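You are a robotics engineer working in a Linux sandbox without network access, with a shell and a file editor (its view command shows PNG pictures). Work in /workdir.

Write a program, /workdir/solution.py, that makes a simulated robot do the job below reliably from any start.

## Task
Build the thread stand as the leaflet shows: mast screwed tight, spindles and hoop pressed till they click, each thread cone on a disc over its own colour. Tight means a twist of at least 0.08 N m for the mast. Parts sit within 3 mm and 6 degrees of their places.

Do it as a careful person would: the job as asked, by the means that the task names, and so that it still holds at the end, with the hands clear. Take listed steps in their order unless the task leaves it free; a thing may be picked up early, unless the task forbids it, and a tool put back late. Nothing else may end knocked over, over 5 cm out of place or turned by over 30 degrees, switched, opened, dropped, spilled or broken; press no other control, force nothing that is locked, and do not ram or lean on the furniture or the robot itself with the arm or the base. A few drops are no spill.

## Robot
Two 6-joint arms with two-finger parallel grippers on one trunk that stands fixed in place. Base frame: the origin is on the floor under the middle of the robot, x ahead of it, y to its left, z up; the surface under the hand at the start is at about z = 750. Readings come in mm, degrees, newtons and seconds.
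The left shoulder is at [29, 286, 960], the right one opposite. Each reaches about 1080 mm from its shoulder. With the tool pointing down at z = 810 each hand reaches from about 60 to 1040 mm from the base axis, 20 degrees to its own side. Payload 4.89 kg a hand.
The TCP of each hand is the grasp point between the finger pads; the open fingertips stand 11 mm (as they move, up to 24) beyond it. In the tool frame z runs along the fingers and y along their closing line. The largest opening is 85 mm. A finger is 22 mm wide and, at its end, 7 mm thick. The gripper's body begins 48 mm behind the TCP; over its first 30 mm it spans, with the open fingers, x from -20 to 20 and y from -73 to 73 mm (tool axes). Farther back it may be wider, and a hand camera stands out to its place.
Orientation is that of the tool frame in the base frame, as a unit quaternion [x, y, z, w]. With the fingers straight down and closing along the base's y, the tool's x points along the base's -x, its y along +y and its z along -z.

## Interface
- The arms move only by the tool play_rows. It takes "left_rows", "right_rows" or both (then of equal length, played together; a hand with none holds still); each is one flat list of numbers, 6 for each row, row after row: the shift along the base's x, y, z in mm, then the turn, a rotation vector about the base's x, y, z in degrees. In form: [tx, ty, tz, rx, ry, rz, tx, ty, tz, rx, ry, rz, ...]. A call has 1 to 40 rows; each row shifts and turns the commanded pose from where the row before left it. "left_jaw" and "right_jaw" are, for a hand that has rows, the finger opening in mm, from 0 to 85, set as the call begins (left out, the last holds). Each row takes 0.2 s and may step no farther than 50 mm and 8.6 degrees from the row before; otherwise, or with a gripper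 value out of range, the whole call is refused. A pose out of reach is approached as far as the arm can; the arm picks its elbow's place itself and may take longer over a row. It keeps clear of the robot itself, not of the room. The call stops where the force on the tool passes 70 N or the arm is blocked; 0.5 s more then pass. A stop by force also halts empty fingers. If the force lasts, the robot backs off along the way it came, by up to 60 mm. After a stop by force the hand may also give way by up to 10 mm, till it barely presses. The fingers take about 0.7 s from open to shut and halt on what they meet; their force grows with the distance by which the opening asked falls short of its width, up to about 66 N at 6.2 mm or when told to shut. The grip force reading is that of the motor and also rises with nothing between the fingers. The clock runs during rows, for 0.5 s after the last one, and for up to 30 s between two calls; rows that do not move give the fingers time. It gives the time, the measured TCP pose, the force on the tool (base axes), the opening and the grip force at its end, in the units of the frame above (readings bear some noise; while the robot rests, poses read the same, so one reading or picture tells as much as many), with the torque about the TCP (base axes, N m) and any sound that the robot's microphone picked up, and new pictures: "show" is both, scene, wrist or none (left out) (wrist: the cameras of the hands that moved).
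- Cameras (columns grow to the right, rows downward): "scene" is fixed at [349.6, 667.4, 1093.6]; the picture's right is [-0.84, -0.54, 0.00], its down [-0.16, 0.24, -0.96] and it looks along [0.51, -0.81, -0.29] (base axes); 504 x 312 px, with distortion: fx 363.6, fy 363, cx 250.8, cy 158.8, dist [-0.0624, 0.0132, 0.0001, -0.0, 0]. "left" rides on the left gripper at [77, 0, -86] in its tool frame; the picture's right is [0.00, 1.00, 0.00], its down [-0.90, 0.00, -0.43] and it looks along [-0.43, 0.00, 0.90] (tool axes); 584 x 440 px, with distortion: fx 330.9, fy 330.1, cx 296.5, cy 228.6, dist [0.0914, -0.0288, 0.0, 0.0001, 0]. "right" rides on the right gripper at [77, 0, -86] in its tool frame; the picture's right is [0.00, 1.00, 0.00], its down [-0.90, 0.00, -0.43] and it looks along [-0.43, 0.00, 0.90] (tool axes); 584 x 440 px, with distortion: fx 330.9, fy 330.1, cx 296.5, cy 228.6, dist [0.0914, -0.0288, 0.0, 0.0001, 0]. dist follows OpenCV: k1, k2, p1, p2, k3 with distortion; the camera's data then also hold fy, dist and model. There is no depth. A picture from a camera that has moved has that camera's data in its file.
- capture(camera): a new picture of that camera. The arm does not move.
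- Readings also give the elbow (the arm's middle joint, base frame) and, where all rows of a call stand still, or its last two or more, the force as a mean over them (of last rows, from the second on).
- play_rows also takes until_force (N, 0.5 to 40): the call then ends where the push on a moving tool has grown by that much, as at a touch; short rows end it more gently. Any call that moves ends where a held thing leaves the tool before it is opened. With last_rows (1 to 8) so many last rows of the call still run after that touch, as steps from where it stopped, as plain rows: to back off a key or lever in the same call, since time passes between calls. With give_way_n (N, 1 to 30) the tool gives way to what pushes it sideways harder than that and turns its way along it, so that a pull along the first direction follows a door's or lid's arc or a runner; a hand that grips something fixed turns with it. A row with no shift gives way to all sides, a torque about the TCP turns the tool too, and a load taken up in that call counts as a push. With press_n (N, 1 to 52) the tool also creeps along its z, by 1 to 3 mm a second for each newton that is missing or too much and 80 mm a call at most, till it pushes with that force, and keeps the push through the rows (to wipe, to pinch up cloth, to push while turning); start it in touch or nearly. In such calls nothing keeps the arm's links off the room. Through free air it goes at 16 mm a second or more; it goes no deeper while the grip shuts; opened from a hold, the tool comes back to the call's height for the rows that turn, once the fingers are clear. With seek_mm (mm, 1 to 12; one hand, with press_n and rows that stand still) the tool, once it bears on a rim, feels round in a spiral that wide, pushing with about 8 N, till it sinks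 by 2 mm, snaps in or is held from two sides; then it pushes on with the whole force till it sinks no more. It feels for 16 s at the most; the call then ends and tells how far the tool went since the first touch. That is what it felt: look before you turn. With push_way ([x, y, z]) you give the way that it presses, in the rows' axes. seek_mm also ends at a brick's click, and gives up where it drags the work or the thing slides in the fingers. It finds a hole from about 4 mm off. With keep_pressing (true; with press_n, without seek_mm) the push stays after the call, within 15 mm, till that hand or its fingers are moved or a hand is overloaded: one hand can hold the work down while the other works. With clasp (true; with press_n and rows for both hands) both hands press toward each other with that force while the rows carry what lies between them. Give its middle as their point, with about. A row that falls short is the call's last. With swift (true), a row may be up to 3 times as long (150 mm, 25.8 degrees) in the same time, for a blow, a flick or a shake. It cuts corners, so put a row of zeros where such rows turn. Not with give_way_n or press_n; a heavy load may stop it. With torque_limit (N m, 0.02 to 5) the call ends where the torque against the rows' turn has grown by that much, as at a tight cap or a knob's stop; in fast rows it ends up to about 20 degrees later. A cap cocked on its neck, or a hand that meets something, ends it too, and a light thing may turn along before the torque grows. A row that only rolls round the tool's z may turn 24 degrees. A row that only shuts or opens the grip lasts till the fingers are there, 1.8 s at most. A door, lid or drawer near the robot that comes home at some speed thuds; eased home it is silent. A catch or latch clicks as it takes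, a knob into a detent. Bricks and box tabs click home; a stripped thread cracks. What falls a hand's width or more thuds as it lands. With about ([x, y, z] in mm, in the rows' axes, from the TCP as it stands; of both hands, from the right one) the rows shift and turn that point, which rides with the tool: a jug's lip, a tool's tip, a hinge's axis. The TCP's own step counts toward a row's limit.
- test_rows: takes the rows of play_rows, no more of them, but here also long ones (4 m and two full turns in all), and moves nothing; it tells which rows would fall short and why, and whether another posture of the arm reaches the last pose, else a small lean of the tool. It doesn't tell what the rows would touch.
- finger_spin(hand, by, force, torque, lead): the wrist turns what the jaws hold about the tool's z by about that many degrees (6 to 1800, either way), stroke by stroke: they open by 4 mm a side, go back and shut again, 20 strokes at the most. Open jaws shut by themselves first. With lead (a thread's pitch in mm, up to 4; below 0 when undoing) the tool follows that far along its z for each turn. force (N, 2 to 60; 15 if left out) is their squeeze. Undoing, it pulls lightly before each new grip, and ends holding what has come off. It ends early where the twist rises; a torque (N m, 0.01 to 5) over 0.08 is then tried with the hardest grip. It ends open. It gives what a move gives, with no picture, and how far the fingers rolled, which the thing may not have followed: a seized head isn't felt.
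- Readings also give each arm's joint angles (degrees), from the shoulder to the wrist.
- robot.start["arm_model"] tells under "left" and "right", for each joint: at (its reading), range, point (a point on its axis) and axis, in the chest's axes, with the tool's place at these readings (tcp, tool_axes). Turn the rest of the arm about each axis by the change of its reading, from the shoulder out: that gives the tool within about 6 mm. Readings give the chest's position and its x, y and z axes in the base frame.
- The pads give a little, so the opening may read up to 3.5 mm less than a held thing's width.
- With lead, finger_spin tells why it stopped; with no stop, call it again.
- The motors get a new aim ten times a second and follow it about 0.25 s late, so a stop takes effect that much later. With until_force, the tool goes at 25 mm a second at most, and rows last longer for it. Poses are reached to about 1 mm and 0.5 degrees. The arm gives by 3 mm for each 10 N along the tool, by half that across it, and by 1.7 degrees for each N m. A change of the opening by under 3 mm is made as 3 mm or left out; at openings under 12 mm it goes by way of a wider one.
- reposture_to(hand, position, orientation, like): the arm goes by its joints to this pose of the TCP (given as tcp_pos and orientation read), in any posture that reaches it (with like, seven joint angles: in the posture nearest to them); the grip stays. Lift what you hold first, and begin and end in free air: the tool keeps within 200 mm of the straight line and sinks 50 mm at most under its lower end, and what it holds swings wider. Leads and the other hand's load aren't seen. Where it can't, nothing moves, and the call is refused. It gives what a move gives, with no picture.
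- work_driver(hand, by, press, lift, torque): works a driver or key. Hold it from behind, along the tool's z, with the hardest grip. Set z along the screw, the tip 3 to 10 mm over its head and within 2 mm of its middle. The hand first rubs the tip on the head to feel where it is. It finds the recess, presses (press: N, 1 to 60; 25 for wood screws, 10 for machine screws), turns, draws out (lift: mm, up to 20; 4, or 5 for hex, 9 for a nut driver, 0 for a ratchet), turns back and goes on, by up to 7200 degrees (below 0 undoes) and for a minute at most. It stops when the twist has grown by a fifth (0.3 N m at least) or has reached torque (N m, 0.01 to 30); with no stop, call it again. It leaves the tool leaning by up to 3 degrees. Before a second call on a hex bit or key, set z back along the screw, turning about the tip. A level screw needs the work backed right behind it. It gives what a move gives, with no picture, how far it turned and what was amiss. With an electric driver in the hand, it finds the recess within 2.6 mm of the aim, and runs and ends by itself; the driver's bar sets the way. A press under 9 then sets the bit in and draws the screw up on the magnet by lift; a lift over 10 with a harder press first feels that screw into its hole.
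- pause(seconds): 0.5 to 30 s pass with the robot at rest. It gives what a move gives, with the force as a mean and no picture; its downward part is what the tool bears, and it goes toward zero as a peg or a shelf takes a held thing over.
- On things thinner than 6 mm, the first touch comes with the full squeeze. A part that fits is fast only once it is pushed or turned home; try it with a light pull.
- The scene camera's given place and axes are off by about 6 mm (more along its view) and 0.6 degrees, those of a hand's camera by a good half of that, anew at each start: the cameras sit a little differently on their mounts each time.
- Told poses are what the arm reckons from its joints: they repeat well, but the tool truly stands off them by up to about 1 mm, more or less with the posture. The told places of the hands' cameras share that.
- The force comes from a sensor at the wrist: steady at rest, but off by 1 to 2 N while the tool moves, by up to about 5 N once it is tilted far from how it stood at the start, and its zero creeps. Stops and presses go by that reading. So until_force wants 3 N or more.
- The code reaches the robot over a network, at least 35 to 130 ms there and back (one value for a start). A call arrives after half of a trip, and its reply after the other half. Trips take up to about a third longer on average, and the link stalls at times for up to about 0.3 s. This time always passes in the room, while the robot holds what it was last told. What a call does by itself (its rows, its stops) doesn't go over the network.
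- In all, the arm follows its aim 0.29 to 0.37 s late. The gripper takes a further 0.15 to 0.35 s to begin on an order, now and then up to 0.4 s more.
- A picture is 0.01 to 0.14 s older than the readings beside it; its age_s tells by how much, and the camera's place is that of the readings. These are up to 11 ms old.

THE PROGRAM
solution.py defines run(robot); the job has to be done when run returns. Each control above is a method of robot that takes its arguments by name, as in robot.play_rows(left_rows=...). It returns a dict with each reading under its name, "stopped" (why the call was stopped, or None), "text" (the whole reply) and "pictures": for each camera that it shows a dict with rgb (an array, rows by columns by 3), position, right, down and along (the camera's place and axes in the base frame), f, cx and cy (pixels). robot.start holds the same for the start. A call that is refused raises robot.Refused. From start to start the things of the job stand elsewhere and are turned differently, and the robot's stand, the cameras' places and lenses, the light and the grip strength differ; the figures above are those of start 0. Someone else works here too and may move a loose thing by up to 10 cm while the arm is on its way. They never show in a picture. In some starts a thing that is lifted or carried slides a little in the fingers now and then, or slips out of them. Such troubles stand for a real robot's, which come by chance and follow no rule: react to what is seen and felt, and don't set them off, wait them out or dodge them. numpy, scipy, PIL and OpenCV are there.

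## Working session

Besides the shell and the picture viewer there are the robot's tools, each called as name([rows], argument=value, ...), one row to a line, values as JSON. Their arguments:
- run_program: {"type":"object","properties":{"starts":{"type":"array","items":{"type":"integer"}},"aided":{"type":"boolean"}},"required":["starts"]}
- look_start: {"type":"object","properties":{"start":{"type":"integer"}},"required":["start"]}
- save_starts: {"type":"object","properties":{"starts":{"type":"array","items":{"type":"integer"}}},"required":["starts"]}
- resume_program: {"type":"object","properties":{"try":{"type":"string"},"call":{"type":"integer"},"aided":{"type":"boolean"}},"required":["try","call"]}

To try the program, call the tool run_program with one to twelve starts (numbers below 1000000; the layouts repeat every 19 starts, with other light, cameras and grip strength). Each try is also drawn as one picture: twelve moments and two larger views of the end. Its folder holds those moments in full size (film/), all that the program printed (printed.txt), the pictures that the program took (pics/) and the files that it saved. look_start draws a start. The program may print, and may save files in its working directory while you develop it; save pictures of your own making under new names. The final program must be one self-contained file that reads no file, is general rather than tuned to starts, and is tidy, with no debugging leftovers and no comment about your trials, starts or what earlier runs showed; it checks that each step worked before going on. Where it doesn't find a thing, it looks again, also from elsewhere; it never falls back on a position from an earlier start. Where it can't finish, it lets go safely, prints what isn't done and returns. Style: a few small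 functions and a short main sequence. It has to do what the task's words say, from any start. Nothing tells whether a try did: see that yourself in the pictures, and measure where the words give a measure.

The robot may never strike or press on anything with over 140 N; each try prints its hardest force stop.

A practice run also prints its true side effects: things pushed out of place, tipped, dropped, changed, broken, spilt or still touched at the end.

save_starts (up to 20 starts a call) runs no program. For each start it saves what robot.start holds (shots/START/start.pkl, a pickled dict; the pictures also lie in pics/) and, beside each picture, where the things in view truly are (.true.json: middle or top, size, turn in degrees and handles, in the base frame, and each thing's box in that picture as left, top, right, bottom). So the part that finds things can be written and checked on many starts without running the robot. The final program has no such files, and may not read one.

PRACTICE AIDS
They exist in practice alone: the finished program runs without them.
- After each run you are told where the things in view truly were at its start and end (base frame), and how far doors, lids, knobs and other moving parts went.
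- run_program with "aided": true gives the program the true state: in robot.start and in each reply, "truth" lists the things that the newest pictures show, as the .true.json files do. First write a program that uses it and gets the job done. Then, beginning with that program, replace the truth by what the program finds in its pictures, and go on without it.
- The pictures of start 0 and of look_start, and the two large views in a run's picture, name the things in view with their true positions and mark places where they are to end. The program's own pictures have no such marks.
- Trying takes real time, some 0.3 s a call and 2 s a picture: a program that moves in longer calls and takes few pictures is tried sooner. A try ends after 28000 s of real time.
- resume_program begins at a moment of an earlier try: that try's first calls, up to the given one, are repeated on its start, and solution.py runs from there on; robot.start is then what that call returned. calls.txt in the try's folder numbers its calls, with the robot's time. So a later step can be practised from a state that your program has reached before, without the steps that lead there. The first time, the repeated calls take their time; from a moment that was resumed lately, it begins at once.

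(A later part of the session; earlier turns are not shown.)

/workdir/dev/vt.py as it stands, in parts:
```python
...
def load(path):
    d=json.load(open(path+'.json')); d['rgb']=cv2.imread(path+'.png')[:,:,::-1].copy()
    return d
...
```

```bash
cd /workdir; cat src/f_job.py; cat dev/harness.py
```

```text
# ---------------------------------------------------------------- knowing where things are

CAMERA, SIGHT = np.array([77, 0, -86]), unit(np.array([-.43, 0, .9]))
COUNTS = {MAST: 1, SPINDLE: 6, DISC: 6, CONE: 6, HOOP: 1}


class Work:
    """The arms, the base, the parts mounted on it (in its axes) and the loose parts."""

    def __init__(self, robot):
        self.arms = [Arm(robot, 'right'), Arm(robot, 'left')]
        self.base, self.mounted, self.loose = None, [], []

    def parts(self):
        return [part.carried(self.base.pose) for part in self.mounted] + self.loose

    def missing(self, shape):
        return COUNTS[shape] - sum(part.shape is shape for part in self.mounted + self.loose)

    def cloud(self, without=None):
        """Points on everything that a hand has to keep clear of."""
        if self.base is None:
            return np.zeros((1, 3))
        sockets = [self.base.points(circle(socket + 27 * UP, 10, 8)[0]) for socket in SOCKETS]
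        return np.vstack(sockets + [part.cloud() for part in [self.base] + self.parts() if part is not without])

    def park(self, arm):
        place = np.array([500, arm.shoulder[1], 1080])
        if np.linalg.norm(arm.pose[0] - place) > 10:
            arm.travel((place, pointing(0)), self.cloud())

    def use(self, arm):
        """Gets the other arm out of this one's way."""
        self.park(self.arms[arm is self.arms[0]])
        return arm

    def nearest_arm(self, place):
        return min(self.arms, key=lambda arm: np.linalg.norm(arm.shoulder - place))

    def view(self, arm, target, heading, pitch, distance):
        """A picture of a place from a heading, pitch degrees off the vertical."""
        tool = pointing(heading, pitch - 25.5)
        pose = arm.within_reach((target - tool.apply(CAMERA + distance * SIGHT), tool))
        self.use(arm).travel(pose, self.cloud(), jaw=85)
        return arm.look()


def seek_base(work, arm):
    """Looks for the base from one place after another; it keeps the turn that its colours give it."""
    like = work.base.rotation if work.base else Rot.identity()
    first = work.base.foot if work.base else np.array([780, 0, TABLE])
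    for shift, heading in (((0, 0), 0), ((0, 120), 30), ((0, -120), -30), ((130, 0), 0), ((-130, 0), 0)):
        view = work.view(arm, first + [*shift, 0], heading, 28, 440)
        base = find_base(view, like)
        if base and arm.colours is None:
            return base
        if base:
            for part in work.mounted:
                view.hide(part.carried(base.pose).cloud())
            return max((base.turned(angle) for angle in range(0, 360, 60)),
                       key=lambda base: (tint(patch_colours(base, [view])) * tint(arm.colours)).sum())
    raise Trouble('the base is nowhere to be seen')


def measure_base(work, arm):
    """Finds the base, and calibrates the arm's camera on it from all round."""
    for _ in range(3):
        base = seek_base(work, arm)
        views = [work.view(arm, base.foot + 10 * level(heading), heading, pitch, distance)
                 for heading, pitch, distance in ((-90, 25.5, 350), (-20, 45, 400), (20, 10, 330), (90, 25.5, 350))]
        base, mount = calibrate(base, views)
        if all(is_seen(base, [view]) for view in views):
            work.base, arm.mount, arm.colours = base, mount, patch_colours(base, views)
            return
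    raise Trouble('the base cannot be measured')


def check_base(work, arm, view):
    """Fits the base anew in a picture; False if it is no longer where it was."""
    for part in [part.carried(work.base.pose) for part in work.mounted] + ([arm.held] if arm.load else []):
        view.hide(part.cloud())
    base = refine(work.base, [view], freedom(3, 3, 1, 0, 0, 1))
    if is_seen(base, [view]):
        work.base = base
    return work.base is base


def search(work, shapes, first):
    """Looks at one place and then at others till all loose parts of these shapes are known."""
    others = [first[0] + [-130, 0, 0], first[0] + [130, 0, 0]]
    others += list(work.base.foot + grid([-110, 110], [-400, -200, 0, 200, 400], [0]))
    for centre in list(first) + sorted(others, key=lambda place: np.linalg.norm(place - first[0])):
        if not any(work.missing(shape) for shape in shapes):
            return
        arm, target = work.nearest_arm(centre), np.array([centre[0] + 30, centre[1], 790])
        views = [work.view(arm, target, *way) for way in ((-45, 35, 370), (0, 18, 390), (45, 35, 370))]
        for shape in filter(work.missing, shapes):
            work.loose += find_parts(shape, views, centre, work.missing(shape), work.parts(), arm.colours)


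# ---------------------------------------------------------------- taking and placing

TILTS = (0, 8, -8, 16, -16, 25, -25, 35, -35, 45, -45, 55, -55)
PLAY = 16


def tool_for(part, held, angle=0):
    """The tool pose that brings a held part to where part is, turned about its axis by an angle."""
    tool = part.rotation * spin(angle) * held.rotation.inv()
    return part.foot - tool.apply(held.foot), tool


def awkwardness(arm, poses, opening, cloud, rise):
    """For each pose a cost that is infinite if it, or the way up from it, is out of reach or blocked."""
    places, tools = poses
    cost = np.abs(heading_of(tools)) / 60 + lean(-tools.apply(UP)) / 8
    able = arm.reaches(places, tools) & arm.reaches(places + rise * UP, tools)
    if able.any():
        room = arm.room(places[able], tools[able], opening, cloud)
        cost[able] += np.where(room > 1, 2 * np.maximum(12 - room, 0), np.inf)
    return np.where(able, cost, np.inf)


def best_grasp(arm, part, tilt, cloud):
    """The cost of the best grasp with the fingers tilted so much to the part's axis, and the part in that grasp."""
    shape = part.shape
    tools = swing(part.axis) * pointing(np.degrees(np.arctan2(*part.axis[1::-1])) + np.arange(0, 360, 15), tilt)
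    fingers, tip = tools.apply(UP), fingertip(shape.width)
    grip = np.interp(lean(part.axis), [30, 70], [shape.grip, shape.height * .6])
    places = part.foot + grip * part.axis - (tip - min(12, grip - 1)) * fingers
    tips = grid([-11, 11], [-shape.width / 2 - 9, shape.width / 2 + 9], [tip])
    sunk = part.cloud()[:, 2].min() + 1 - places[:, 2] - (tools.as_matrix()[:, 2] @ tips.T).min(1)
    shallow = np.maximum(sunk, 0) / np.maximum(-fingers[:, 2], .1)
    places -= shallow[:, None] * fingers
    cost = shallow + awkwardness(arm, (places, tools), shape.width + PLAY, cloud, 50)
    best = np.argmin(cost)
    return cost[best], part.carried(inverse((places[best], tools[best])))


def best_placing(arm, held, goal, cloud):
    """The cost of the best way to bring a held part to a goal, and the goal turned to suit it."""
    angles = np.arange(0., 360, held.shape.period)
    cost = awkwardness(arm, tool_for(goal, held, angles), held.shape.width + PLAY, cloud, held.shape.entry + 25)
    return cost.min(), angles[np.argmin(cost)]


def plan(work, part, goals):
    """The arm, the grasp and the goal that suit best to take a part to one of the goals, or None."""
    cloud, best = work.cloud(without=part), (np.inf, None)
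    for tilt, arm in itertools.product(TILTS, work.arms):
        extra = abs(tilt) / 3 + 10 * (arm is not work.nearest_arm(part.foot))
        cost, held = best_grasp(arm, part, tilt, cloud) if extra < best[0] else (np.inf, None)
        for goal in goals if cost + extra < best[0] else []:
            total = cost + extra + best_placing(arm, held, goal, cloud)[0]
            best = min(best, (total, (arm, held, goal)), key=lambda option: option[0])
    return best[1]


def recheck(part, view):
    """The part as a close picture shows it; it must still be about where it was."""
    part = refine(part, [view], freedom(3, 3, 0, 0, 0, 0), (7, 4, 2.5, 1.5))
    if not is_seen(part, [view]):
        raise Trouble(f'the {part.shape.name} is not where it was')
    return part


def take(work, arm, part, held):
    """Grips a loose part as planned and lifts it."""
    shape = part.shape
    work.use(arm).travel(backed(tool_for(part, held), 70), work.cloud(), jaw=shape.width + PLAY)
    work.loose.remove(part)
    part = recheck(part, arm.look())
    arm.move(backed(tool_for(part, held), 62))
    if arm.feel(tool_for(part, held)) and np.linalg.norm(arm.pose[0] - tool_for(part, held)[0]) > 3:
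        raise Trouble(f'the fingers met something on their way to the {shape.name}')
    held = recheck(part, arm.look()).carried(inverse(arm.pose))
    arm.jaw(shape.width - 8)
    if not -4 < arm.opening - shape.width < 3:
        raise Trouble(f'the fingers did not get hold of the {shape.name}')
    arm.load, arm.origin = held.moved(np.r_[0, -held.middle[1], 0, 0, 0, 0]), arm.pose
    arm.move(raised(arm.pose, 50), step=20)


def check_load(arm, view):
    """Measures how the part sits in the fingers, in which it can slide and swivel."""
    x, y, z = arm.pose[1].as_matrix().T
    slid = [arm.held.moved(np.r_[-down * UP, 0, 0, 0]) for down in np.arange(-4, 30, 1.5)]
    held = max(slid, key=lambda part: likeness(part.outline, [view], 'coarse'))
    held = refine(held, [view], np.array([[*x, 0, 0, 0], [*z, 0, 0, 0], [*y * .1, 0, 0, 0], [0, 0, 0, *y]]))
    arm.load = held.carried(inverse(arm.pose))


def hover(work, arm, seat):
    """Brings the load just over its seat, checks load and base, and gives the tool pose at which it will rest."""
    shape = seat.shape
    for _ in range(4):
        goal = seat.moved(np.r_[shape.rest * UP, 0, 0, 0]).carried(work.base.pose)
        cost, angle = best_placing(arm, arm.load, goal, work.cloud())
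        if cost == np.inf:
            raise Trouble(f'there is no room to put the {shape.name} on')
        arm.travel(raised(tool_for(goal, arm.load, angle), shape.entry - shape.rest + 20), work.cloud())
        view = arm.look()
        check_load(arm, view)
        if check_base(work, arm, view):
            return tool_for(seat.moved(np.r_[shape.rest * UP, 0, 0, 0]).carried(work.base.pose), arm.load, angle)
        raise Trouble('the base is not where it was')


def lower(arm, rest, is_home=lambda arm: True):
    """Lowers the load till it rests; where it meets a rim instead, it tries again a little to each side."""
    shape, unloaded = arm.load.shape, arm.read('ft_force')
    above = shape.entry - shape.rest
    for shift in np.vstack([np.zeros(3), circle(0, 1.3, 5)[0], circle(0, 2.6, 8)[0]]):
        aim = rest[0] + shift, rest[1]
        arm.move(raised(aim, above + 6))
        arm.move(raised(aim, above + 5))
        for _ in range(3):
            arm.feel(raised(aim, -3), step=3 if above < 20 else 4.5)
            height = arm.pose[0][2] - rest[0][2]
            if not 2.5 < height < above - 5:
                break
            arm.relax(unloaded)
            aim = np.r_[arm.pose[0][:2], rest[0][2]], rest[1]
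        if height < 2.5 and is_home(arm):
            return
        arm.move(raised(arm.pose, above + 6 - height))
    raise Trouble(f'the {shape.name} does not go on')


def let_go(arm, back=70):
    """Opens the fingers and draws them away."""
    opening, arm.load = (arm.load.shape.width if arm.load else arm.opening) + PLAY, None
    arm.jaw(opening)
    arm.move(backed(arm.pose, back), step=20)


def press_home(work, arm, seat):
    """Presses on a part's top with shut fingers till it clicks."""
    part = seat.carried(work.base.pose)
    pusher = Part(seat.shape, [0, 0, fingertip(0) + seat.shape.height], pointing(0).inv())
    angles = np.arange(0., 360, 10)
    pose = tool_for(part, pusher, angles[np.argmin(awkwardness(arm, tool_for(part.moved(np.r_[5 * UP, 0, 0, 0]), pusher, angles), 0, work.cloud(), 30))])
    arm.travel(raised(pose, 25), work.cloud(), jaw=0)
    arm.feel(pose, step=3)
    clicked = arm.press(35) or arm.press(52)
    arm.move(raised(arm.pose, 30))
    if not clicked:
        raise Trouble(f'the {seat.shape.name} does not click')


def thread_bites(arm):
    """Gives the mast a third of a turn and tries it with a light pull."""
    about = (arm.held.foot - arm.pose[0]).tolist()
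    arm.play([[0, 0, -1, 0, 0, 0]] + [[0, 0, -.03, 0, 0, -8]] * 15 + [[0] * 6] * 2, about=about)
    start = arm.pose
    return arm.feel(raised(start, 7), step=1.5, force=9)


def screw_tight(work, arm, seat):
    """Takes the mast from straight above and turns it till it is tight."""
    upright = Part(MAST, [0, 0, MAST.grip + 12], pointing(0).inv())
    pose = raised(tool_for(seat.carried(work.base.pose), upright, 0), 0)
    pose = np.r_[pose[0][:2], pose[0][2] + MAST.rest], pointing(0)
    arm.travel(raised(pose, 70), work.cloud(), jaw=MAST.width + PLAY)
    arm.feel(pose)
    for _ in range(6):
        arm.reply = arm.robot.finger_spin(hand=arm.side, by=1800, force=20, torque=.13, lead=1.25)
        if 'torque' in (arm.reply['stopped'] or ''):
            return let_go(arm)
    raise Trouble('the mast does not get tight')


def mount(work, part, seat):
    """Takes a loose part and mounts it on a seat, which is given in the base's axes."""
    shape = part.shape
    choice = plan(work, part, [seat.moved(np.r_[shape.rest * UP, 0, 0, 0]).carried(work.base.pose)])
    if choice is None:
        raise Trouble(f'there is no way to take the {shape.name}')
    arm = choice[0]
    take(work, arm, part, choice[1])
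    rest = hover(work, arm, seat)
    unloaded = arm.read('ft_force')
    lower(arm, rest, *([thread_bites] if shape is MAST else []))
    arm.relax(unloaded)
    clicked = shape is SPINDLE and arm.press(.45 * float(arm.read('finger_force')))
    let_go(arm)
    work.mounted.append(seat)
    if shape is MAST:
        screw_tight(work, arm, seat)
    elif shape in (SPINDLE, HOOP) and not clicked:
        press_home(work, arm, seat)
    else:
        confirm(work, arm, seat)


def confirm(work, arm, seat):
    view = arm.look()
    is_seen(refine(seat.carried(work.base.pose), [view], freedom(1, 1, 1, 0, 0, 0)), [view])


def draw_base_near(work):
    """Slides the base toward the robot by its boss till both hands can work on it from straight above."""
    for _ in range(3):
        base = work.base
        way = max(base.foot[0] - arm.shoulder[0] - np.sqrt(800 ** 2 - (base.foot[1] - arm.shoulder[1]) ** 2) for arm in work.arms)
        if way < 12:
            return
        arm = work.use(work.nearest_arm(base.foot))
        poses = [(base.foot + (41 + tilt / 5) * UP - tilt / 4 * level(-60 * arm.sign), pointing(-60 * arm.sign, tilt)) for tilt in range(0, 25, 4)]
        pose = next((pose for pose in poses if arm.reaches(*raised(pose, 20))), poses[-1])
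        arm.travel(backed(pose, 70), work.cloud(), jaw=BASE.width + PLAY)
        if check_base(work, arm, arm.look()) and not arm.feel(pose):
            arm.jaw(BASE.width - 8)
            arm.move((pose[0] - [way, 0, 0], pose[1]), step=12)
            work.base = base.moved(np.r_[-way, 0, 0, 0, 0, 0])
        let_go(arm)
        work.base = seek_base(work, arm)


def seats(work):
    """The seats in the base's axes, in the leaflet's order. The hoop's spokes point at red and every second patch."""
    red = int(np.argmax(tint(work.arms[0].colours) @ [1, -1, -1]))
    ring = [Part(shape, socket + height * UP, colour=k if shape is CONE else None)
            for shape, height in ((SPINDLE, 16), (DISC, 31), (CONE, 41)) for k, socket in enumerate(SOCKETS)]
    return [Part(MAST, 28 * UP), *ring, Part(HOOP, 198 * UP, spin(60. * red))]


def recover(work, shape, place):
    """Puts back what a hand still holds, and finds the loose parts of that shape anew."""
    for arm in work.arms:
        if arm.load:
            arm.move(raised(arm.pose, 30))
            arm.travel(raised(arm.origin, 50), work.cloud())
            arm.feel(raised(arm.origin, -2))
        if arm.pose[0][2] < 1000:
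            let_go(arm)
    work.loose = [part for part in work.loose if part.shape is not shape or np.linalg.norm(part.foot - place) > 180]
    search(work, [shape], [place])


def mount_next(work, todo):
    """Mounts one part of the shape whose turn it is, the most awkward one first; tries again if that goes wrong."""
    shape = todo[0].shape
    for _ in range(6):
        pairs = [(part, seat) for part in work.loose for seat in todo if part.shape is seat.shape is shape and part.colour == seat.colour]
        if not pairs:
            break
        part, seat = min(pairs, key=lambda pair: pair[0].foot[0] - 20 * lean(pair[0].axis))
        try:
            mount(work, part, seat)
            return todo.remove(seat)
        except Trouble as trouble:
            print(f'Trying again: {trouble}.')
            recover(work, shape, part.foot)
    raise Trouble(f'no {shape.name} could be mounted')


def run(robot):
    work = Work(robot)
    for arm in work.arms:
        measure_base(work, arm)
    search(work, [DISC, CONE], [work.base.foot + [-60, 235, 0]])
    search(work, [MAST, SPINDLE, HOOP], [work.base.foot + [-60, -225, 0]])
    draw_base_near(work)
    todo = seats(work)
    while todo:
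        mount_next(work, todo)
    for arm in work.arms:
        work.park(arm)
"""dev only: runs stand.py with a log of calls and of what the functions found"""
import sys, time, traceback, pickle, json, numpy as np
import stand as S
np.set_printoptions(precision=1,suppress=True,linewidth=200,floatmode='fixed')
LOG=open('log.txt','w'); STATE={'truth':[],'n':0,'t':0}
def say(*a): print(*a,file=LOG,flush=True)
def P(p):
    if p is None: return 'None'
    e=''
    T=[t for t in STATE['truth'] if p.shape.name in t['name'].split()[-1]]
    if T:
        c=p.middle if p.shape is not S.BASE else p.foot+[0,0,18]
        d=min((c-t['centre'] for t in T),key=np.linalg.norm); e=' err%s'%d
    return '%s%s%s l%.0f h%.0f%s'%(p.shape.name,'' if p.colour is None else p.colour,p.foot,S.lean(p.axis),S.heading_of(p.rotation*S.pointing(0)),e)
class Bot:
    def __init__(s,r): s.r=r; s.start=r.start; s.Refused=r.Refused; STATE['truth']=r.start.get('truth',[]); STATE['last']=r.start
    def __getattr__(s,name):
        def call(**kw):
            r=out=getattr(s.r,name)(**kw); STATE['n']+=1
            if name=='capture': r={**STATE['last'],**r,'text':''}
            STATE['t']=r['clock']; STATE['last']=r
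            if r.get('truth'): STATE['truth']=r['truth']
            h=kw.get('hand') or kw.get('camera') or ('left' if 'left_rows' in kw else 'right')
            if h=='scene': return r
            opts={k.split('_',1)[1] if k.startswith(h) else k:(len(v)//6 if k.endswith('rows') else round(v,1) if isinstance(v,float) else v) for k,v in kw.items() if k not in('hand','camera','about','push_way')}
            lines=[l[:120] for l in r['text'].split('\n') if l and not l.startswith(('left_','right_','chest','clock','truth','pictures','left joints','right joints'))]
            R=S.Rot.from_quat(r[h+'_orientation'])
            if name!='capture': say('  #%d t%.0f %s %s'%(STATE['n'],r['clock'],h[0],name[:4]),' '.join('%s=%s'%x for x in opts.items()),np.array(r[h+'_tcp_pos']),'h%.0f l%.0f'%(S.heading_of(R),S.lean(-R.apply(S.UP))),'F',np.array(r[h+'_ft_force']),'Mz',r[h+'_moment'][2],'w',r[h+'_grip_width'],r[h+'_finger_force'],lines or '')
            if name=='capture':
                say('  #%d picture'%STATE['n']); json.dump({'tcp':r[h+'_tcp_pos'],'q':r[h+'_orientation'],'w':r[h+'_grip_width'],'truth':r.get('truth',[]),'mount':[a.mount.tolist() for a in STATE['work'].arms if a.side==h][0]},open('c%03d.json'%STATE['n'],'w'))
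            return out
        return call
def spy(name,show):
    f=getattr(S,name,None)
    if f is None: return
    def g(*a,**k):
        t=time.process_time(); out=f(*a,**k); t=time.process_time()-t
        try: say(name,show(out,*a),'(%.1fs)'%t if t>.5 else '')
        except Exception as e: say(name,'?',repr(e))
        return out
    setattr(S,name,g)
def run(robot,main=None):
    W=S.Work.__init__
    def init(s,r): W(s,r); STATE['work']=s
    S.Work.__init__=init
    L=lambda p,vs:' m%.2f'%S.likeness(p.outline,vs)
    spy('find_base',lambda o,v,*a:P(o)+(L(o,[v]) if o else ''))
    spy('calibrate',lambda o,b,vs:P(o[0])+' '+str(np.round(o[1],2).tolist())+''.join(L(o[0],[v]) for v in vs))
    spy('find_parts',lambda o,sh,vs,c,n,*a:'%s %d/%d\n     '%(sh.name,len(o),n)+'\n     '.join(P(p)+L(p,vs) for p in o))
    spy('plan',lambda o,w,p,g:P(p)+' -> '+('None' if o is None else o[0].side+' held '+str(o[1].foot)+' t%.0f'%(180-S.lean(o[1].axis))))
    spy('recheck',lambda o,p,v:P(o)+' d%s'%(o.foot-p.foot)[:2]+L(o,[v]))
    spy('check_load',lambda o,a,v:'%s ax%s '%(a.load.foot,np.round(a.load.axis*57.3,1)[:2])+P(a.held)+L(a.held,[v]))
    spy('check_base',lambda o,w,a,v:str(o)+' '+P(w.base)+L(w.base,[v]))
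    spy('hover',lambda o,*a:'rest %s'%o[0])
    spy('thread_bites',lambda o,*a:o)
    seen=S.is_seen
    def is_seen(p,vs):
        o=seen(p,vs)
        if sys._getframe(1).f_code.co_name in('confirm',) or (not o and sys._getframe(1).f_code.co_name in('recheck','check_base','<genexpr>')): say('is_seen',o,P(p),L(p,vs))
        return o
    S.is_seen=is_seen
    def loud(*a): say('PRINT',*a); print(*a)
    S.print=loud
    t=time.time()
    try: (main or S.run)(Bot(robot))
    except Exception: say(traceback.format_exc()); print(traceback.format_exc()[-300:])
    say('END real %.0f cpu %.0f sim %.0f'%(time.time()-t,time.process_time(),STATE['t']))
```

```bash
cd /workdir; ls runs; ls runs/012_start25 runs/012_start25/film | head -50; head -70 runs/012_start25/log.txt | cut -c1-220; cat dev/tv.py dev/sheet.py; nproc; free -g
```

```text
002_start1
003_start0
004_start0
005_start0
006_start0
007_start0
008_start0
009_start0
010_start20
010_start21
010_start23
010_start26
010_start32
010_start37
011_start19
011_start22
011_start25
012_start19
012_start22
012_start25
runs/012_start25:
c003.json
c005.json
c007.json
c009.json
c011.json
c014.json
c016.json
c018.json
c020.json
c022.json
c024.json
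c026.json
c028.json
c031.json
c033.json
c035.json
c038.json
c045.json
c048.json
c051.json
c058.json
c060.json
c062.json
c064.json
c068.json
c070.json
c072.json
c074.json
calls.txt
film
film.png
log.txt
pics
printed.txt
solution.py

runs/012_start25/film:
00_0s.png
01_11s.png
02_29s.png
03_46s.png
04_64s.png
05_82s.png
06_109s.png
07_121s.png
08_138s.png
09_156s.png
10_174s.png
11_185s.png
  #1 t3 l play rows=10 [ 499.5  420.0 1079.9] h-0 l0 F [-0.1  0.0  0.1] Mz -0.02 w 85.1 0.1 ["left joints allow a turn about the tool's z of: [150.0, -190.0]"]
  #2 t6 r play rows=11 jaw=85.0 [ 653.5    0.0 1055.9] h0 l3 F [ 0.3 -0.4 -0.1] Mz 0.01 w 85.1 0.1 ["right joints allow a turn about the tool's z of: [150.0, -200.0]"]
  #3 picture
find_base base[831.7  60.6 744.7] l0 h-26 err[ 4.7 -0.4 -5.3] m0.89 (0.7s)
  #4 t11 r play rows=19 jaw=85.0 [771.7  81.3 974.4] h-90 l0 F [-0.1  0.2 -0.7] Mz 0.0 w 85.1 0.1 ["right joints allow a turn about the tool's z of: [50.0, -290.0]"]
  #5 picture
  #6 t15 r play rows=17 jaw=85.0 [670.7 119.3 972.3] h-20 l20 F [-0.9  0.0 -0.1] Mz 0.01 w 85.1 0.0 ["right joints allow a turn about the tool's z of: [120.0, -230.0]"]
  #7 picture
  #8 t19 r play rows=15 jaw=85.0 [737.6   1.7 966.4] h20 l15 F [ 0.3 -0.5 -0.3] Mz -0.02 w 85.1 0.0 ["right joints allow a turn about the tool's z of: [170.0, -170.0]"]
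  #9 picture
  #10 t23 r play rows=16 jaw=85.0 [822.2  -7.7 974.0] h90 l0 F [ 0.2  0.0 -0.1] Mz 0.0 w 85.1 0.0 ["right joints allow a turn about the tool's z of: [240.0, -100.0]"]
  #11 picture
calibrate base[828.7  59.7 750.0] l0 h-26 err[ 1.7 -1.3  0.0] [2.1, 1.2, -6.37, -0.15, 0.34, -0.15] m0.91 m0.88 m0.89 m0.84 (0.6s)
  #12 t29 r play rows=22 [ 500.1 -419.9 1080.1] h-0 l0 F [ 0.4  0.0 -0.7] Mz -0.01 w 85.1 0.0 ["right joints allow a turn about the tool's z of: [190.0, -150.0]"]
  #13 t33 l play rows=17 jaw=85.0 [ 702.1   60.0 1055.7] h0 l2 F [-0.3 -0.3  0.2] Mz 0.01 w 85.1 0.1 ["left joints allow a turn about the tool's z of: [190.0, -150.0]"]
  #14 picture
find_base base[828.2  57.3 750.7] l0 h-26 err[ 1.2 -3.7  0.7] m0.88 
  #15 t38 l play rows=19 jaw=85.0 [828.5 121.5 980.3] h-90 l0 F [-0.1  0.1  0.2] Mz 0.02 w 85.1 0.0 ["left joints allow a turn about the tool's z of: [90.0, -250.0]"]
  #16 picture
  #17 t42 l play rows=17 jaw=85.0 [666.6 115.2 978.8] h-20 l19 F [-1.5 -1.2  1.0] Mz 0.07 w 85.1 0.0 ["left joints allow a turn about the tool's z of: [170.0, -180.0]"]
  #18 picture
  #19 t46 l play rows=15 jaw=85.0 [795.6  75.3 971.6] h20 l16 F [0.9 0.3 0.0] Mz 0.05 w 85.1 0.0 ["left joints allow a turn about the tool's z of: [200.0, -140.0]"]
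  #20 picture
  #21 t50 l play rows=16 jaw=85.0 [815.2   1.0 980.5] h90 l0 F [0.0 0.2 0.2] Mz 0.02 w 85.1 0.1 ["left joints allow a turn about the tool's z of: [280.0, -60.0]"]
  #22 picture
calibrate base[827.3  60.9 750.6] l0 h-26 err[ 0.3 -0.1  0.6] [3.92, -1.03, -0.07, 0.04, 0.08, -0.29] m0.91 m0.87 m0.93 m0.88 (0.6s)
  #23 t56 l play rows=25 jaw=85.0 [ 710.7  382.1 1020.8] h-45 l9 F [-0.6 -0.3  1.1] Mz 0.03 w 85.1 0.0 ["left joints allow a turn about the tool's z of: [120.0, -230.0]"]
  #24 picture
  #25 t60 l play rows=14 jaw=85.0 [ 742.2  295.5 1065.6] h0 l7 F [ 0.1  0.4 -0.1] Mz 0.06 w 85.1 0.0 ["left joints allow a turn about the tool's z of: [170.0, -170.0]"]
  #26 picture
  #27 t64 l play rows=14 jaw=85.0 [ 710.7  209.5 1020.9] h45 l9 F [-0.7  0.1  0.3] Mz -0.02 w 85.1 0.0 ["left joints allow a turn about the tool's z of: [220.0, -120.0]"]
  #28 picture
find_parts disc 6/6
     disc[650.0 368.6 758.0] l0 h0 err[0.0 0.6 0.0] m0.90
     disc[649.7 232.3 758.0] l0 h0 err[-0.3  0.3  0.0] m0.87
     disc[722.0 368.3 758.0] l0 h-0 err[0.0 0.3 0.0] m0.87
     disc[649.8 300.5 758.0] l0 h0 err[-0.2  0.5  0.0] m0.86
     disc[721.7 232.0 758.0] l0 h0 err[-0.3  0.0  0.0] m0.86
     disc[721.9 300.1 758.0] l0 h0 err[-0.1  0.1  0.0] m0.84 (2.5s)
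find_parts cone 6/6
     cone2[800.0 287.9 758.0] l0 h0 err[ 0.0 -0.1  0.5] m0.75
     cone4[788.4 365.1 758.0] l0 h-0 err[0.4 0.1 0.5] m0.70
     cone1[877.7 367.9 758.0] l0 h0 err[ 0.7 -0.1  0.5] m0.68
     cone3[877.3 299.6 758.0] l0 h0 err[ 0.3 -0.4  0.5] m0.67
     cone5[877.0 231.5 758.0] l0 h0 err[ 0.0 -0.5  0.5] m0.67
     cone0[805.0 231.8 758.0] l0 h0 err[-0.0 -0.2  0.5] m0.64 (3.8s)
  #29 t74 l play rows=15 [ 500.1  419.7 1079.5] h0 l0 F [-0.4 -0.1  0.1] Mz 0.01 w 85.1 0.0 ["left joints allow a turn about the tool's z of: [150.0, -190.0]"]
  #30 t78 r play rows=18 jaw=85.0 [ 711.7  -78.3 1021.1] h-45 l9 F [-0.3 -0.5 -0.1] Mz 0.02 w 85.1 0.0 ["right joints allow a turn about the tool's z of: [110.0, -240.0]"]
  #31 picture
  #32 t82 r play rows=14 jaw=85.0 [ 741.1 -163.1 1065.1] h-0 l7 F [-0.1 -0.2 -0.3] Mz 0.01 w 85.1 0.0 ["right joints allow a turn about the tool's z of: [160.0, -180.0]"]
  #33 picture
  #34 t85 r play rows=14 jaw=85.0 [ 710.7 -250.7 1020.9] h45 l9 F [-0.4 -0.5  0.4] Mz 0.01 w 85.1 0.1 ["right joints allow a turn about the tool's z of: [220.0, -130.0]"]
  #35 picture
find_parts mast 1/1
     mast[ 886.0 -150.2  758.0] l0 h0 m0.49 (1.7s)
find_parts spindle 6/6
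     spindle[ 821.9 -200.8  762.0] l0 h0 err[55.9  0.2  0.0] m0.52
     spindle[ 765.8 -101.5  762.0] l0 h0 err[ 1.8 -0.5  0.0] m0.52
     spindle[ 820.4 -100.8  762.0] l0 h0 err[56.4  0.2  0.0] m0.49
     spindle[ 821.3 -151.0  762.0] l0 h0 err[56.3 -0.0  0.0] m0.47
     spindle[ 766.2 -151.8  762.0] l0 h-0 err[ 1.2 -0.8  0.0] m0.47
     spindle[ 766.6 -201.7  762.0] l0 h-0 err[ 0.6 -0.7  0.0] m0.44 (3.1s)
find_parts hoop 1/1
     hoop[ 620.5 -180.0  758.0] l0 h-35 m0.73 (2.4s)
  #36 t96 r play rows=14 [ 500.3 -420.8 1080.1] h-0 l0 F [0.0 0.0 0.1] Mz 0.0 w 85.1 0.1 ["right joints allow a turn about the tool's z of: [190.0, -150.0]"]
  #37 t102 l play rows=25 jaw=40.0 [827.9  61.1 862.2] h-60 l0 F [-0.6 -0.1  0.0] Mz 0.03 w 40.5 0.0 ["left joints allow a turn about the tool's z of: [130.0, -220.0]"]
  #38 picture
check_base True base[827.5  60.9 750.9] l0 h-26 err[ 0.5 -0.1  0.9] m0.89 
  #39 t106 l play until_force=5 rows=18 [828.1  61.1 792.2] h-60 l0 F [-0.4  0.3  0.6] Mz 0.03 w 40.5 0.1 ["left joints allow a turn about the tool's z of: [130.0, -220.0]"]
  #40 t108 l play rows=6 jaw=16.0 [827.7  60.9 792.3] h-60 l0 F [-0.4  0.0  0.7] Mz -0.02 w 23.5 44.7 ["left joints allow a turn about the tool's z of: [130.0, -220.0]"]
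import sys; sys.path.insert(0,'/workdir/dev')
import json, glob, time, numpy as np, cv2
import stand as S
from stand import *
np.set_printoptions(precision=2,suppress=True,linewidth=170)
CAM=np.array([[0,1,0],[-0.903,0,-0.43],[-0.43,0,0.903]])
def loadv(path,opening=85,mount=None):
    d=json.load(open(path+'.json')); d['rgb']=cv2.imread(path+'.png')[:,:,::-1].copy()
    for k in ('position','right','down','along'): d[k]=np.array(d[k])
    tool=Rot.from_matrix(np.array([d['right'],d['down'],d['along']]).T@CAM)
    tcp=d['position']-tool.apply([77,0,-86])
    v=View(d,tcp,tool,opening,np.zeros(6) if mount is None else mount); v.tcp=tcp; v.tool=tool; v.name=path
    return v
def draw(v,parts,sc=2,box=None,mask=False):
    im=np.clip(v.image*1.25,0,255)
    if mask: im[v.free<.5]=im[v.free<.5]*.7+[70,0,0]
    im=cv2.resize(im.astype(np.uint8),None,fx=sc,fy=sc,interpolation=cv2.INTER_CUBIC); U=[]
    for p in parts:
        P,T,s=p.outline(v.eye) if hasattr(p,'outline') else p
        uv=(v.project(P[s])+.5)*sc-.5; U.append(uv)
        for q in uv:
            if np.abs(q).max()<1e4: cv2.circle(im,(int(round(q[0]*8)),int(round(q[1]*8))),8,(0,255,255),-1,cv2.LINE_AA,3)
    if box and U:
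        uv=np.vstack(U); lo=np.maximum(uv.min(0)-box,0).astype(int); hi=np.maximum(uv.max(0)+box,lo+2).astype(int); im=im[lo[1]:hi[1],lo[0]:hi[0]]
    return im
def tile(ims,cols=None):
    cols=cols or len(ims); h=max(i.shape[0] for i in ims); w=max(i.shape[1] for i in ims)
    ims=[cv2.copyMakeBorder(i,0,h-i.shape[0],0,w-i.shape[1],0) if i.size else np.zeros((h,w,3),np.uint8) for i in ims]
    while len(ims)%cols: ims.append(np.zeros_like(ims[0]))
    return np.vstack([np.hstack(ims[i:i+cols]) for i in range(0,len(ims),cols)])
def save(im,n='a'): cv2.imwrite('/workdir/tmp/%s.png'%n,np.ascontiguousarray(im[:,:,::-1]))
import sys,glob,cv2,numpy as np,os
# sheet.py dir out cols scale names...
d,cols,sc=sys.argv[1],int(sys.argv[2]),float(sys.argv[3])
fs=sorted(glob.glob(d+'/*.png'))
sel=sys.argv[4:]
if sel and ':' in sel[0]: a,b=sel[0].split(':'); fs=fs[int(a or 0):int(b) if b else None]
elif sel: fs=[f for f in fs if any(os.path.basename(f).startswith(s) for s in sel)]
ims=[]
for f in fs:
    im=cv2.imread(f); im=(255*(im/255.)**0.75).astype(np.uint8)
    im=cv2.resize(im,None,fx=sc,fy=sc,interpolation=cv2.INTER_CUBIC if sc>1 else cv2.INTER_AREA)
    cv2.putText(im,os.path.basename(f)[:-4],(4,14),0,0.45,(0,255,255),1); ims.append(im)
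h=max(i.shape[0] for i in ims); w=max(i.shape[1] for i in ims)
ims=[cv2.copyMakeBorder(i,0,h-i.shape[0],0,w-i.shape[1],0) for i in ims]
while len(ims)%cols: ims.append(np.zeros_like(ims[0]))
cv2.imwrite('/workdir/tmp/a.png',np.vstack([np.hstack(ims[i:i+cols]) for i in range(0,len(ims),cols)]))
2
               total        used        free      shared  buff/cache   available
Mem:               3           0           3           0           0           3
Swap:              0           0           0
```

View /workdir/start0/pics/000_scene.png

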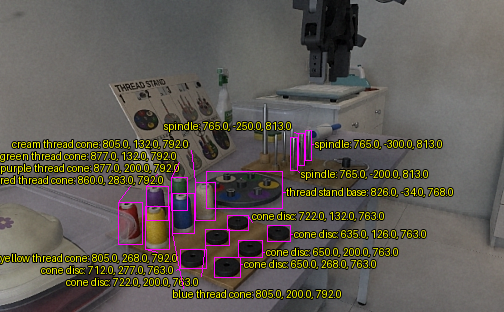

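```bash
cd /workdir; sed -i "s/if l and not l.startswith(('left_','right_','chest','clock','truth','pictures','left joints','right joints'))/if l and not l.startswith(('left_','right_','chest','clock','truth','pictures','left joints','right joints'))/" dev/harness.py; sed -n 70,200p runs/012_start25/log.txt | sed 's/\["[a-z]* joints allow[^"]*"\]//' | cut -c1-200; python3 dev/sheet.py runs/012_start25/film 3 0.7 6:12
```

```text
  #40 t108 l play rows=6 jaw=16.0 [827.7  60.9 792.3] h-60 l0 F [-0.4  0.0  0.7] Mz -0.02 w 23.5 44.7 
  #41 t112 l play rows=13 [701.5  61.7 788.2] h-60 l0 F [ 7.5  1.8 -0.3] Mz 0.11 w 23.5 44.2 
  #42 t114 l play rows=6 jaw=39.5 [701.5  61.7 788.2] h-60 l0 F [-0.1  0.0  0.1] Mz 0.02 w 39.2 0.0 
  #43 t116 l play rows=6 [699.2  60.6 860.9] h-60 l0 F [-0.6  0.2  0.0] Mz 0.02 w 39.2 0.0 
  #44 t121 l play rows=18 jaw=85.0 [ 572.8   60.8 1056.5] h-0 l3 F [-0.8 -0.1  0.3] Mz 0.0 w 85.1 0.1 
  #45 picture
find_base base[705.0  55.5 750.5] l0 h-27 err[-0.0 -0.5  0.5] m0.89 
plan mast[ 886.0 -150.2  758.0] l0 h0 -> right held [  0.0   0.0 160.4] t0 
  #46 t125 l play rows=16 [ 500.0  420.4 1079.8] h-0 l0 F [-0.2 -0.3  0.3] Mz 0.01 w 85.1 0.2 
  #47 t130 r play rows=20 jaw=32.0 [ 886.4 -150.2  988.6] h3 l0 F [-0.2 -0.1  0.1] Mz 0.01 w 32.3 0.1 
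  #48 picture
recheck mast[ 885.7 -149.5  758.0] l0 h0 d[-0.4  0.7] m0.67 
  #49 t131 r play rows=3 [ 885.5 -149.3  980.7] h3 l0 F [ 0.2 -0.4  0.3] Mz 0.02 w 32.3 0.0 
  #50 t135 r play until_force=5 rows=16 [ 885.2 -149.4  918.4] h3 l0 F [0.0 0.0 0.7] Mz 0.01 w 32.3 0.1 
  #51 picture
recheck mast[ 886.3 -149.5  758.0] l0 h0 d[0.7 0.1] m0.61 
  #52 t138 r play rows=6 jaw=8.0 [ 885.2 -149.4  918.5] h3 l0 F [0.2 0.0 0.9] Mz 0.02 w 16.1 34.6 
  #53 t140 r play rows=5 [ 885.3 -149.5  968.7] h3 l0 F [ 0.5 -0.4 -0.8] Mz -0.01 w 16.1 34.8 
  #54 t142 r play rows=17 [814.6  14.9 969.2] h-1 l0 F [ 0.2 -0.5  0.0] Mz 0.01 w 6.8 0.1 ["right joints allow a turn about the tool's z of: [150.0, -190.0]", 'stopped in row 6 (right hand): the held 
PRINT Trying again: the mast slipped out of the fingers.
  #55 t144 r play rows=6 jaw=22.8 [814.8  14.4 969.0] h-1 l0 F [ 0.3 -0.3 -0.4] Mz 0.01 w 22.9 0.0 
  #56 t145 r play rows=6 [ 813.2   14.0 1021.1] h-1 l0 F [ 0.3 -0.4 -0.1] Mz 0.0 w 22.9 0.0 ['right hand out of reach, approached as far as the arm can: row 4 (row 4: joint 3 at its end (1 is at the s
  #57 t149 r play rows=15 jaw=85.0 [ 829.5  -63.8 1020.9] h-45 l10 F [-0.5 -0.3 -0.2] Mz 0.02 w 85.1 0.1 
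  #58 picture
  #59 t153 r play rows=14 jaw=85.0 [ 813.4 -166.2 1065.1] h-0 l8 F [ 0.7 -0.3  0.0] Mz 0.01 w 85.1 0.1 
  #60 picture
  #61 t156 r play rows=14 jaw=85.0 [ 828.9 -236.2 1021.1] h45 l10 F [ 0.1 -0.2  0.0] Mz 0.02 w 85.1 0.1 
  #62 picture
find_parts mast 1/1
     mast[1043.2 -195.3  758.0] l0 h0 m0.28 (1.8s)
plan mast[1043.2 -195.3  758.0] l0 h0 -> right held [ 84.9  -0.0 133.7] t35 
  #63 t162 r play rows=16 jaw=32.0 [ 996.0 -195.7  973.7] h0 l35 F [-0.9  0.4 -0.8] Mz -0.06 w 31.7 0.0 
  #64 picture
is_seen False mast[1046.1 -194.7  758.0] l0 h0  m0.18
PRINT Trying again: the mast is not where it was.
  #65 t164 r play rows=6 jaw=47.7 [ 996.0 -195.8  973.6] h0 l35 F [-1.0  0.5 -0.4] Mz -0.04 w 47.5 0.0 
  #66 t166 r play rows=6 [ 956.2 -196.0 1031.0] h0 l35 F [-0.4  0.1 -0.5] Mz -0.03 w 47.5 0.0 
  #67 t170 r play rows=15 jaw=85.0 [ 886.6 -142.0 1020.7] h-45 l10 F [-0.3  0.2  0.4] Mz 0.02 w 85.1 0.1 
  #68 picture
  #69 t174 r play rows=14 jaw=85.0 [ 832.8 -239.4 1065.9] h0 l8 F [ 1.2 -0.6 -0.2] Mz -0.01 w 85.1 0.0 
  #70 picture
  #71 t177 r play rows=14 jaw=85.0 [ 937.3 -288.5 1021.1] h45 l9 F [-0.2 -0.5  0.3] Mz 0.01 w 85.1 0.2 
  #72 picture
find_parts mast 1/1
     mast[1241.7 -102.7  760.8] l14 h0 m0.32 (1.7s)
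plan mast[1241.7 -102.7  760.8] l14 h0 -> None 
PRINT Trying again: there is no way to take the mast.
  #73 t183 r play rows=18 jaw=85.0 [ 879.2 -126.1 1020.5] h-45 l10 F [-0.8 -0.6  0.1] Mz 0.03 w 85.1 0.0 
  #74 picture
  #75 t185 r play rows=17 jaw=85.0 [ 880.9 -129.8 1065.4] h-43 l9 F [ 0.2 -0.1  0.1] Mz 0.01 w 85.1 0.0 ['right hand out of reach, approached as far as the arm can: row 5 (row 5: joint 3 at its end (1
Traceback (most recent call last):
  File "/workdir/dev/stand.py", line 948, in mount_next
    mount(work, part, seat)
    ~~~~~^^^^^^^^^^^^^^^^^^
  File "/workdir/dev/stand.py", line 876, in mount
    raise Trouble(f'there is no way to take the {shape.name}')
stand.Trouble: there is no way to take the mast

During handling of the above exception, another exception occurred:

Traceback (most recent call last):
  File "/workdir/dev/harness.py", line 65, in run
    try: (main or S.run)(Bot(robot))
         ~~~~~~~~~~~~~~~^^^^^^^^^^^^
  File "/workdir/dev/stand.py", line 965, in run
    mount_next(work, todo)
    ~~~~~~~~~~^^^^^^^^^^^^
  File "/workdir/dev/stand.py", line 952, in mount_next
    recover(work, shape, part.foot)
    ~~~~~~~^^^^^^^^^^^^^^^^^^^^^^^^
  File "/workdir/dev/stand.py", line 936, in recover
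    search(work, [shape], [place])
    ~~~~~~^^^^^^^^^^^^^^^^^^^^^^^^
  File "/workdir/dev/stand.py", line 694, in search
    views = [work.view(arm, target, *way) for way in ((-45, 35, 370), (0, 18, 390), (45, 35, 370))]
             ~~~~~~~~~^^^^^^^^^^^^^^^^^^^
  File "/workdir/dev/stand.py", line 642, in view
    self.use(arm).travel(pose, self.cloud(), jaw=85)
    ~~~~~~~~~~~~~~~~~~~~^^^^^^^^^^^^^^^^^^^^^^^^^^^^
  File "/workdir/dev/stand.py", line 580, in travel
    self.move(*way, *([goal] if np.linalg.norm(way[-1][0] - goal[0]) > .1 else []), jaw=jaw)
    ~~~~~~~~~^^^^^^^^^^^^^^^^^^^^^^^^^^^^^^^^^^^^^^^^^^^^^^^^^^^^^^^^^^^^^^^^^^^^^^^^^^^^^^^
  File "/workdir/dev/stand.py", line 522, in move
    raise Trouble(f'the {self.side} hand did not get to its place: {stopped}')
stand.Trouble: the right hand did not get to its place: None

END real 198 cpu 23 sim 185
```

View /workdir/tmp/a.png

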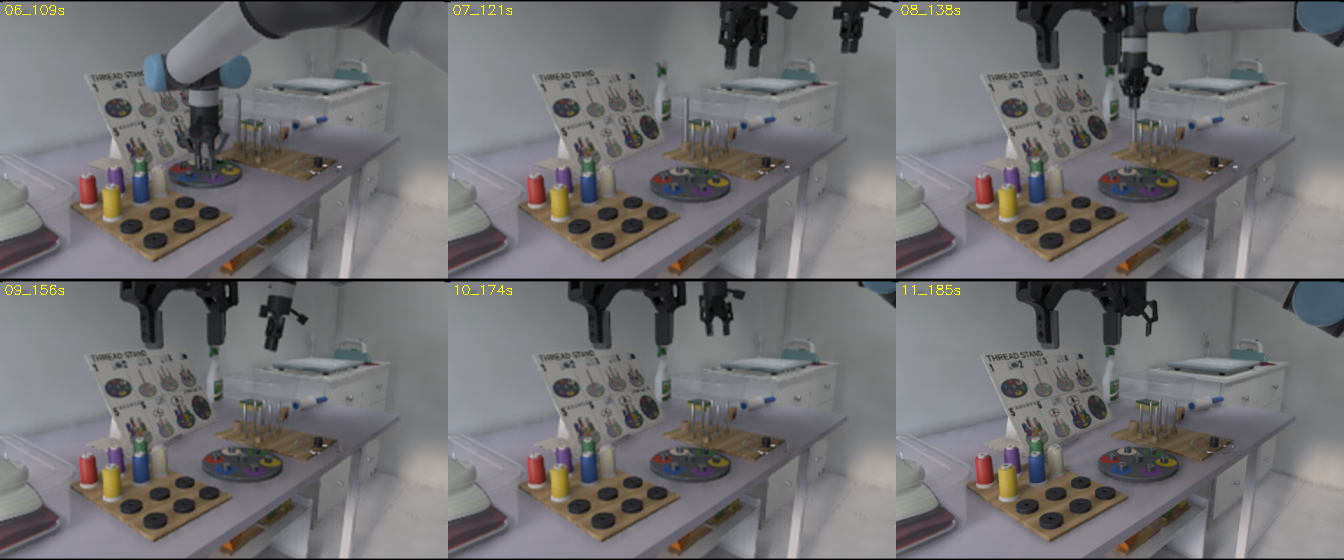

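```bash
cd /workdir; ls runs/012_start25/pics | tr '\n' ' '; grep '#54' runs/012_start25/log.txt; cat runs/012_start25/printed.txt; python3 - <<'E'
import json
for n in (58,60,62):
    print([ (t['name'],t['centre']) for t in json.load(open('runs/012_start25/c%03d.json'%n))['truth'] if 'mast' in t['name']])
print(json.load(open('runs/012_start25/c058.json'))['truth'][:3])
E
python3 dev/sheet.py runs/012_start25/pics 3 0.8 -7:-4
```

```text
000_left.json 000_left.png 000_right.json 000_right.png 000_scene.json 000_scene.png 004_right.json 004_right.png 007_right.json 007_right.png 009_right.json 009_right.png 012_right.json 012_right.png 014_right.json 014_right.png 018_left.json 018_left.png 021_left.json 021_left.png 023_left.json 023_left.png 026_left.json 026_left.png 028_left.json 028_left.png 031_left.json 031_left.png 033_left.json 033_left.png 036_left.json 036_left.png 040_right.json 040_right.png 043_right.json 043_right.png 045_right.json 045_right.png 050_left.json 050_left.png 060_left.json 060_left.png 064_right.json 064_right.png 067_right.json 067_right.png 076_right.json 076_right.png 078_right.json 078_right.png 081_right.json 081_right.png 083_right.json 083_right.png 088_right.json 088_right.png 091_right.json 091_right.png 093_right.json 093_right.png 096_right.json 096_right.png   #54 t142 r play rows=17 [814.6  14.9 969.2] h-1 l0 F [ 0.2 -0.5  0.0] Mz 0.01 w 6.8 0.1 ["right joints allow a turn about the tool's z of: [150.0, -190.0]", 'stopped in row 6 (right hand): the held thing left the tool; the commanded pose is now the measured one']
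Trying again: the mast slipped out of the fingers.
Trying again: the mast is not where it was.
Trying again: there is no way to take the mast.
se []), jaw=jaw)
    ~~~~~~~~~^^^^^^^^^^^^^^^^^^^^^^^^^^^^^^^^^^^^^^^^^^^^^^^^^^^^^^^^^^^^^^^^^^^^^^^^^^^^^^^
  File "/workdir/dev/stand.py", line 522, in move
    raise Trouble(f'the {self.side} hand did not get to its place: {stopped}')
stand.Trouble: the right hand did not get to its place: None

[]
[]
[]
[{'name': 'thread stand base', 'centre': [705.0, 56.0, 768.0], 'size': [200.0, 200.0, 36.0], 'yaw': -87.0, 'tilt': 0, 'foot_top_z': [750.0, 786.0]}, {'name': 'cone disc', 'centre': [650.0, 368.0, 763.0], 'size': [42.0, 42.0, 10.0], 'yaw': -90.0, 'tilt': 0, 'foot_top_z': [758.0, 768.0]}, {'name': 'purple thread cone', 'centre': [877.0, 300.0, 792.0], 'size': [42.0, 40.0, 69.0], 'yaw': -90.0, 'tilt': 0, 'foot_top_z': [758.0, 827.0]}]
```

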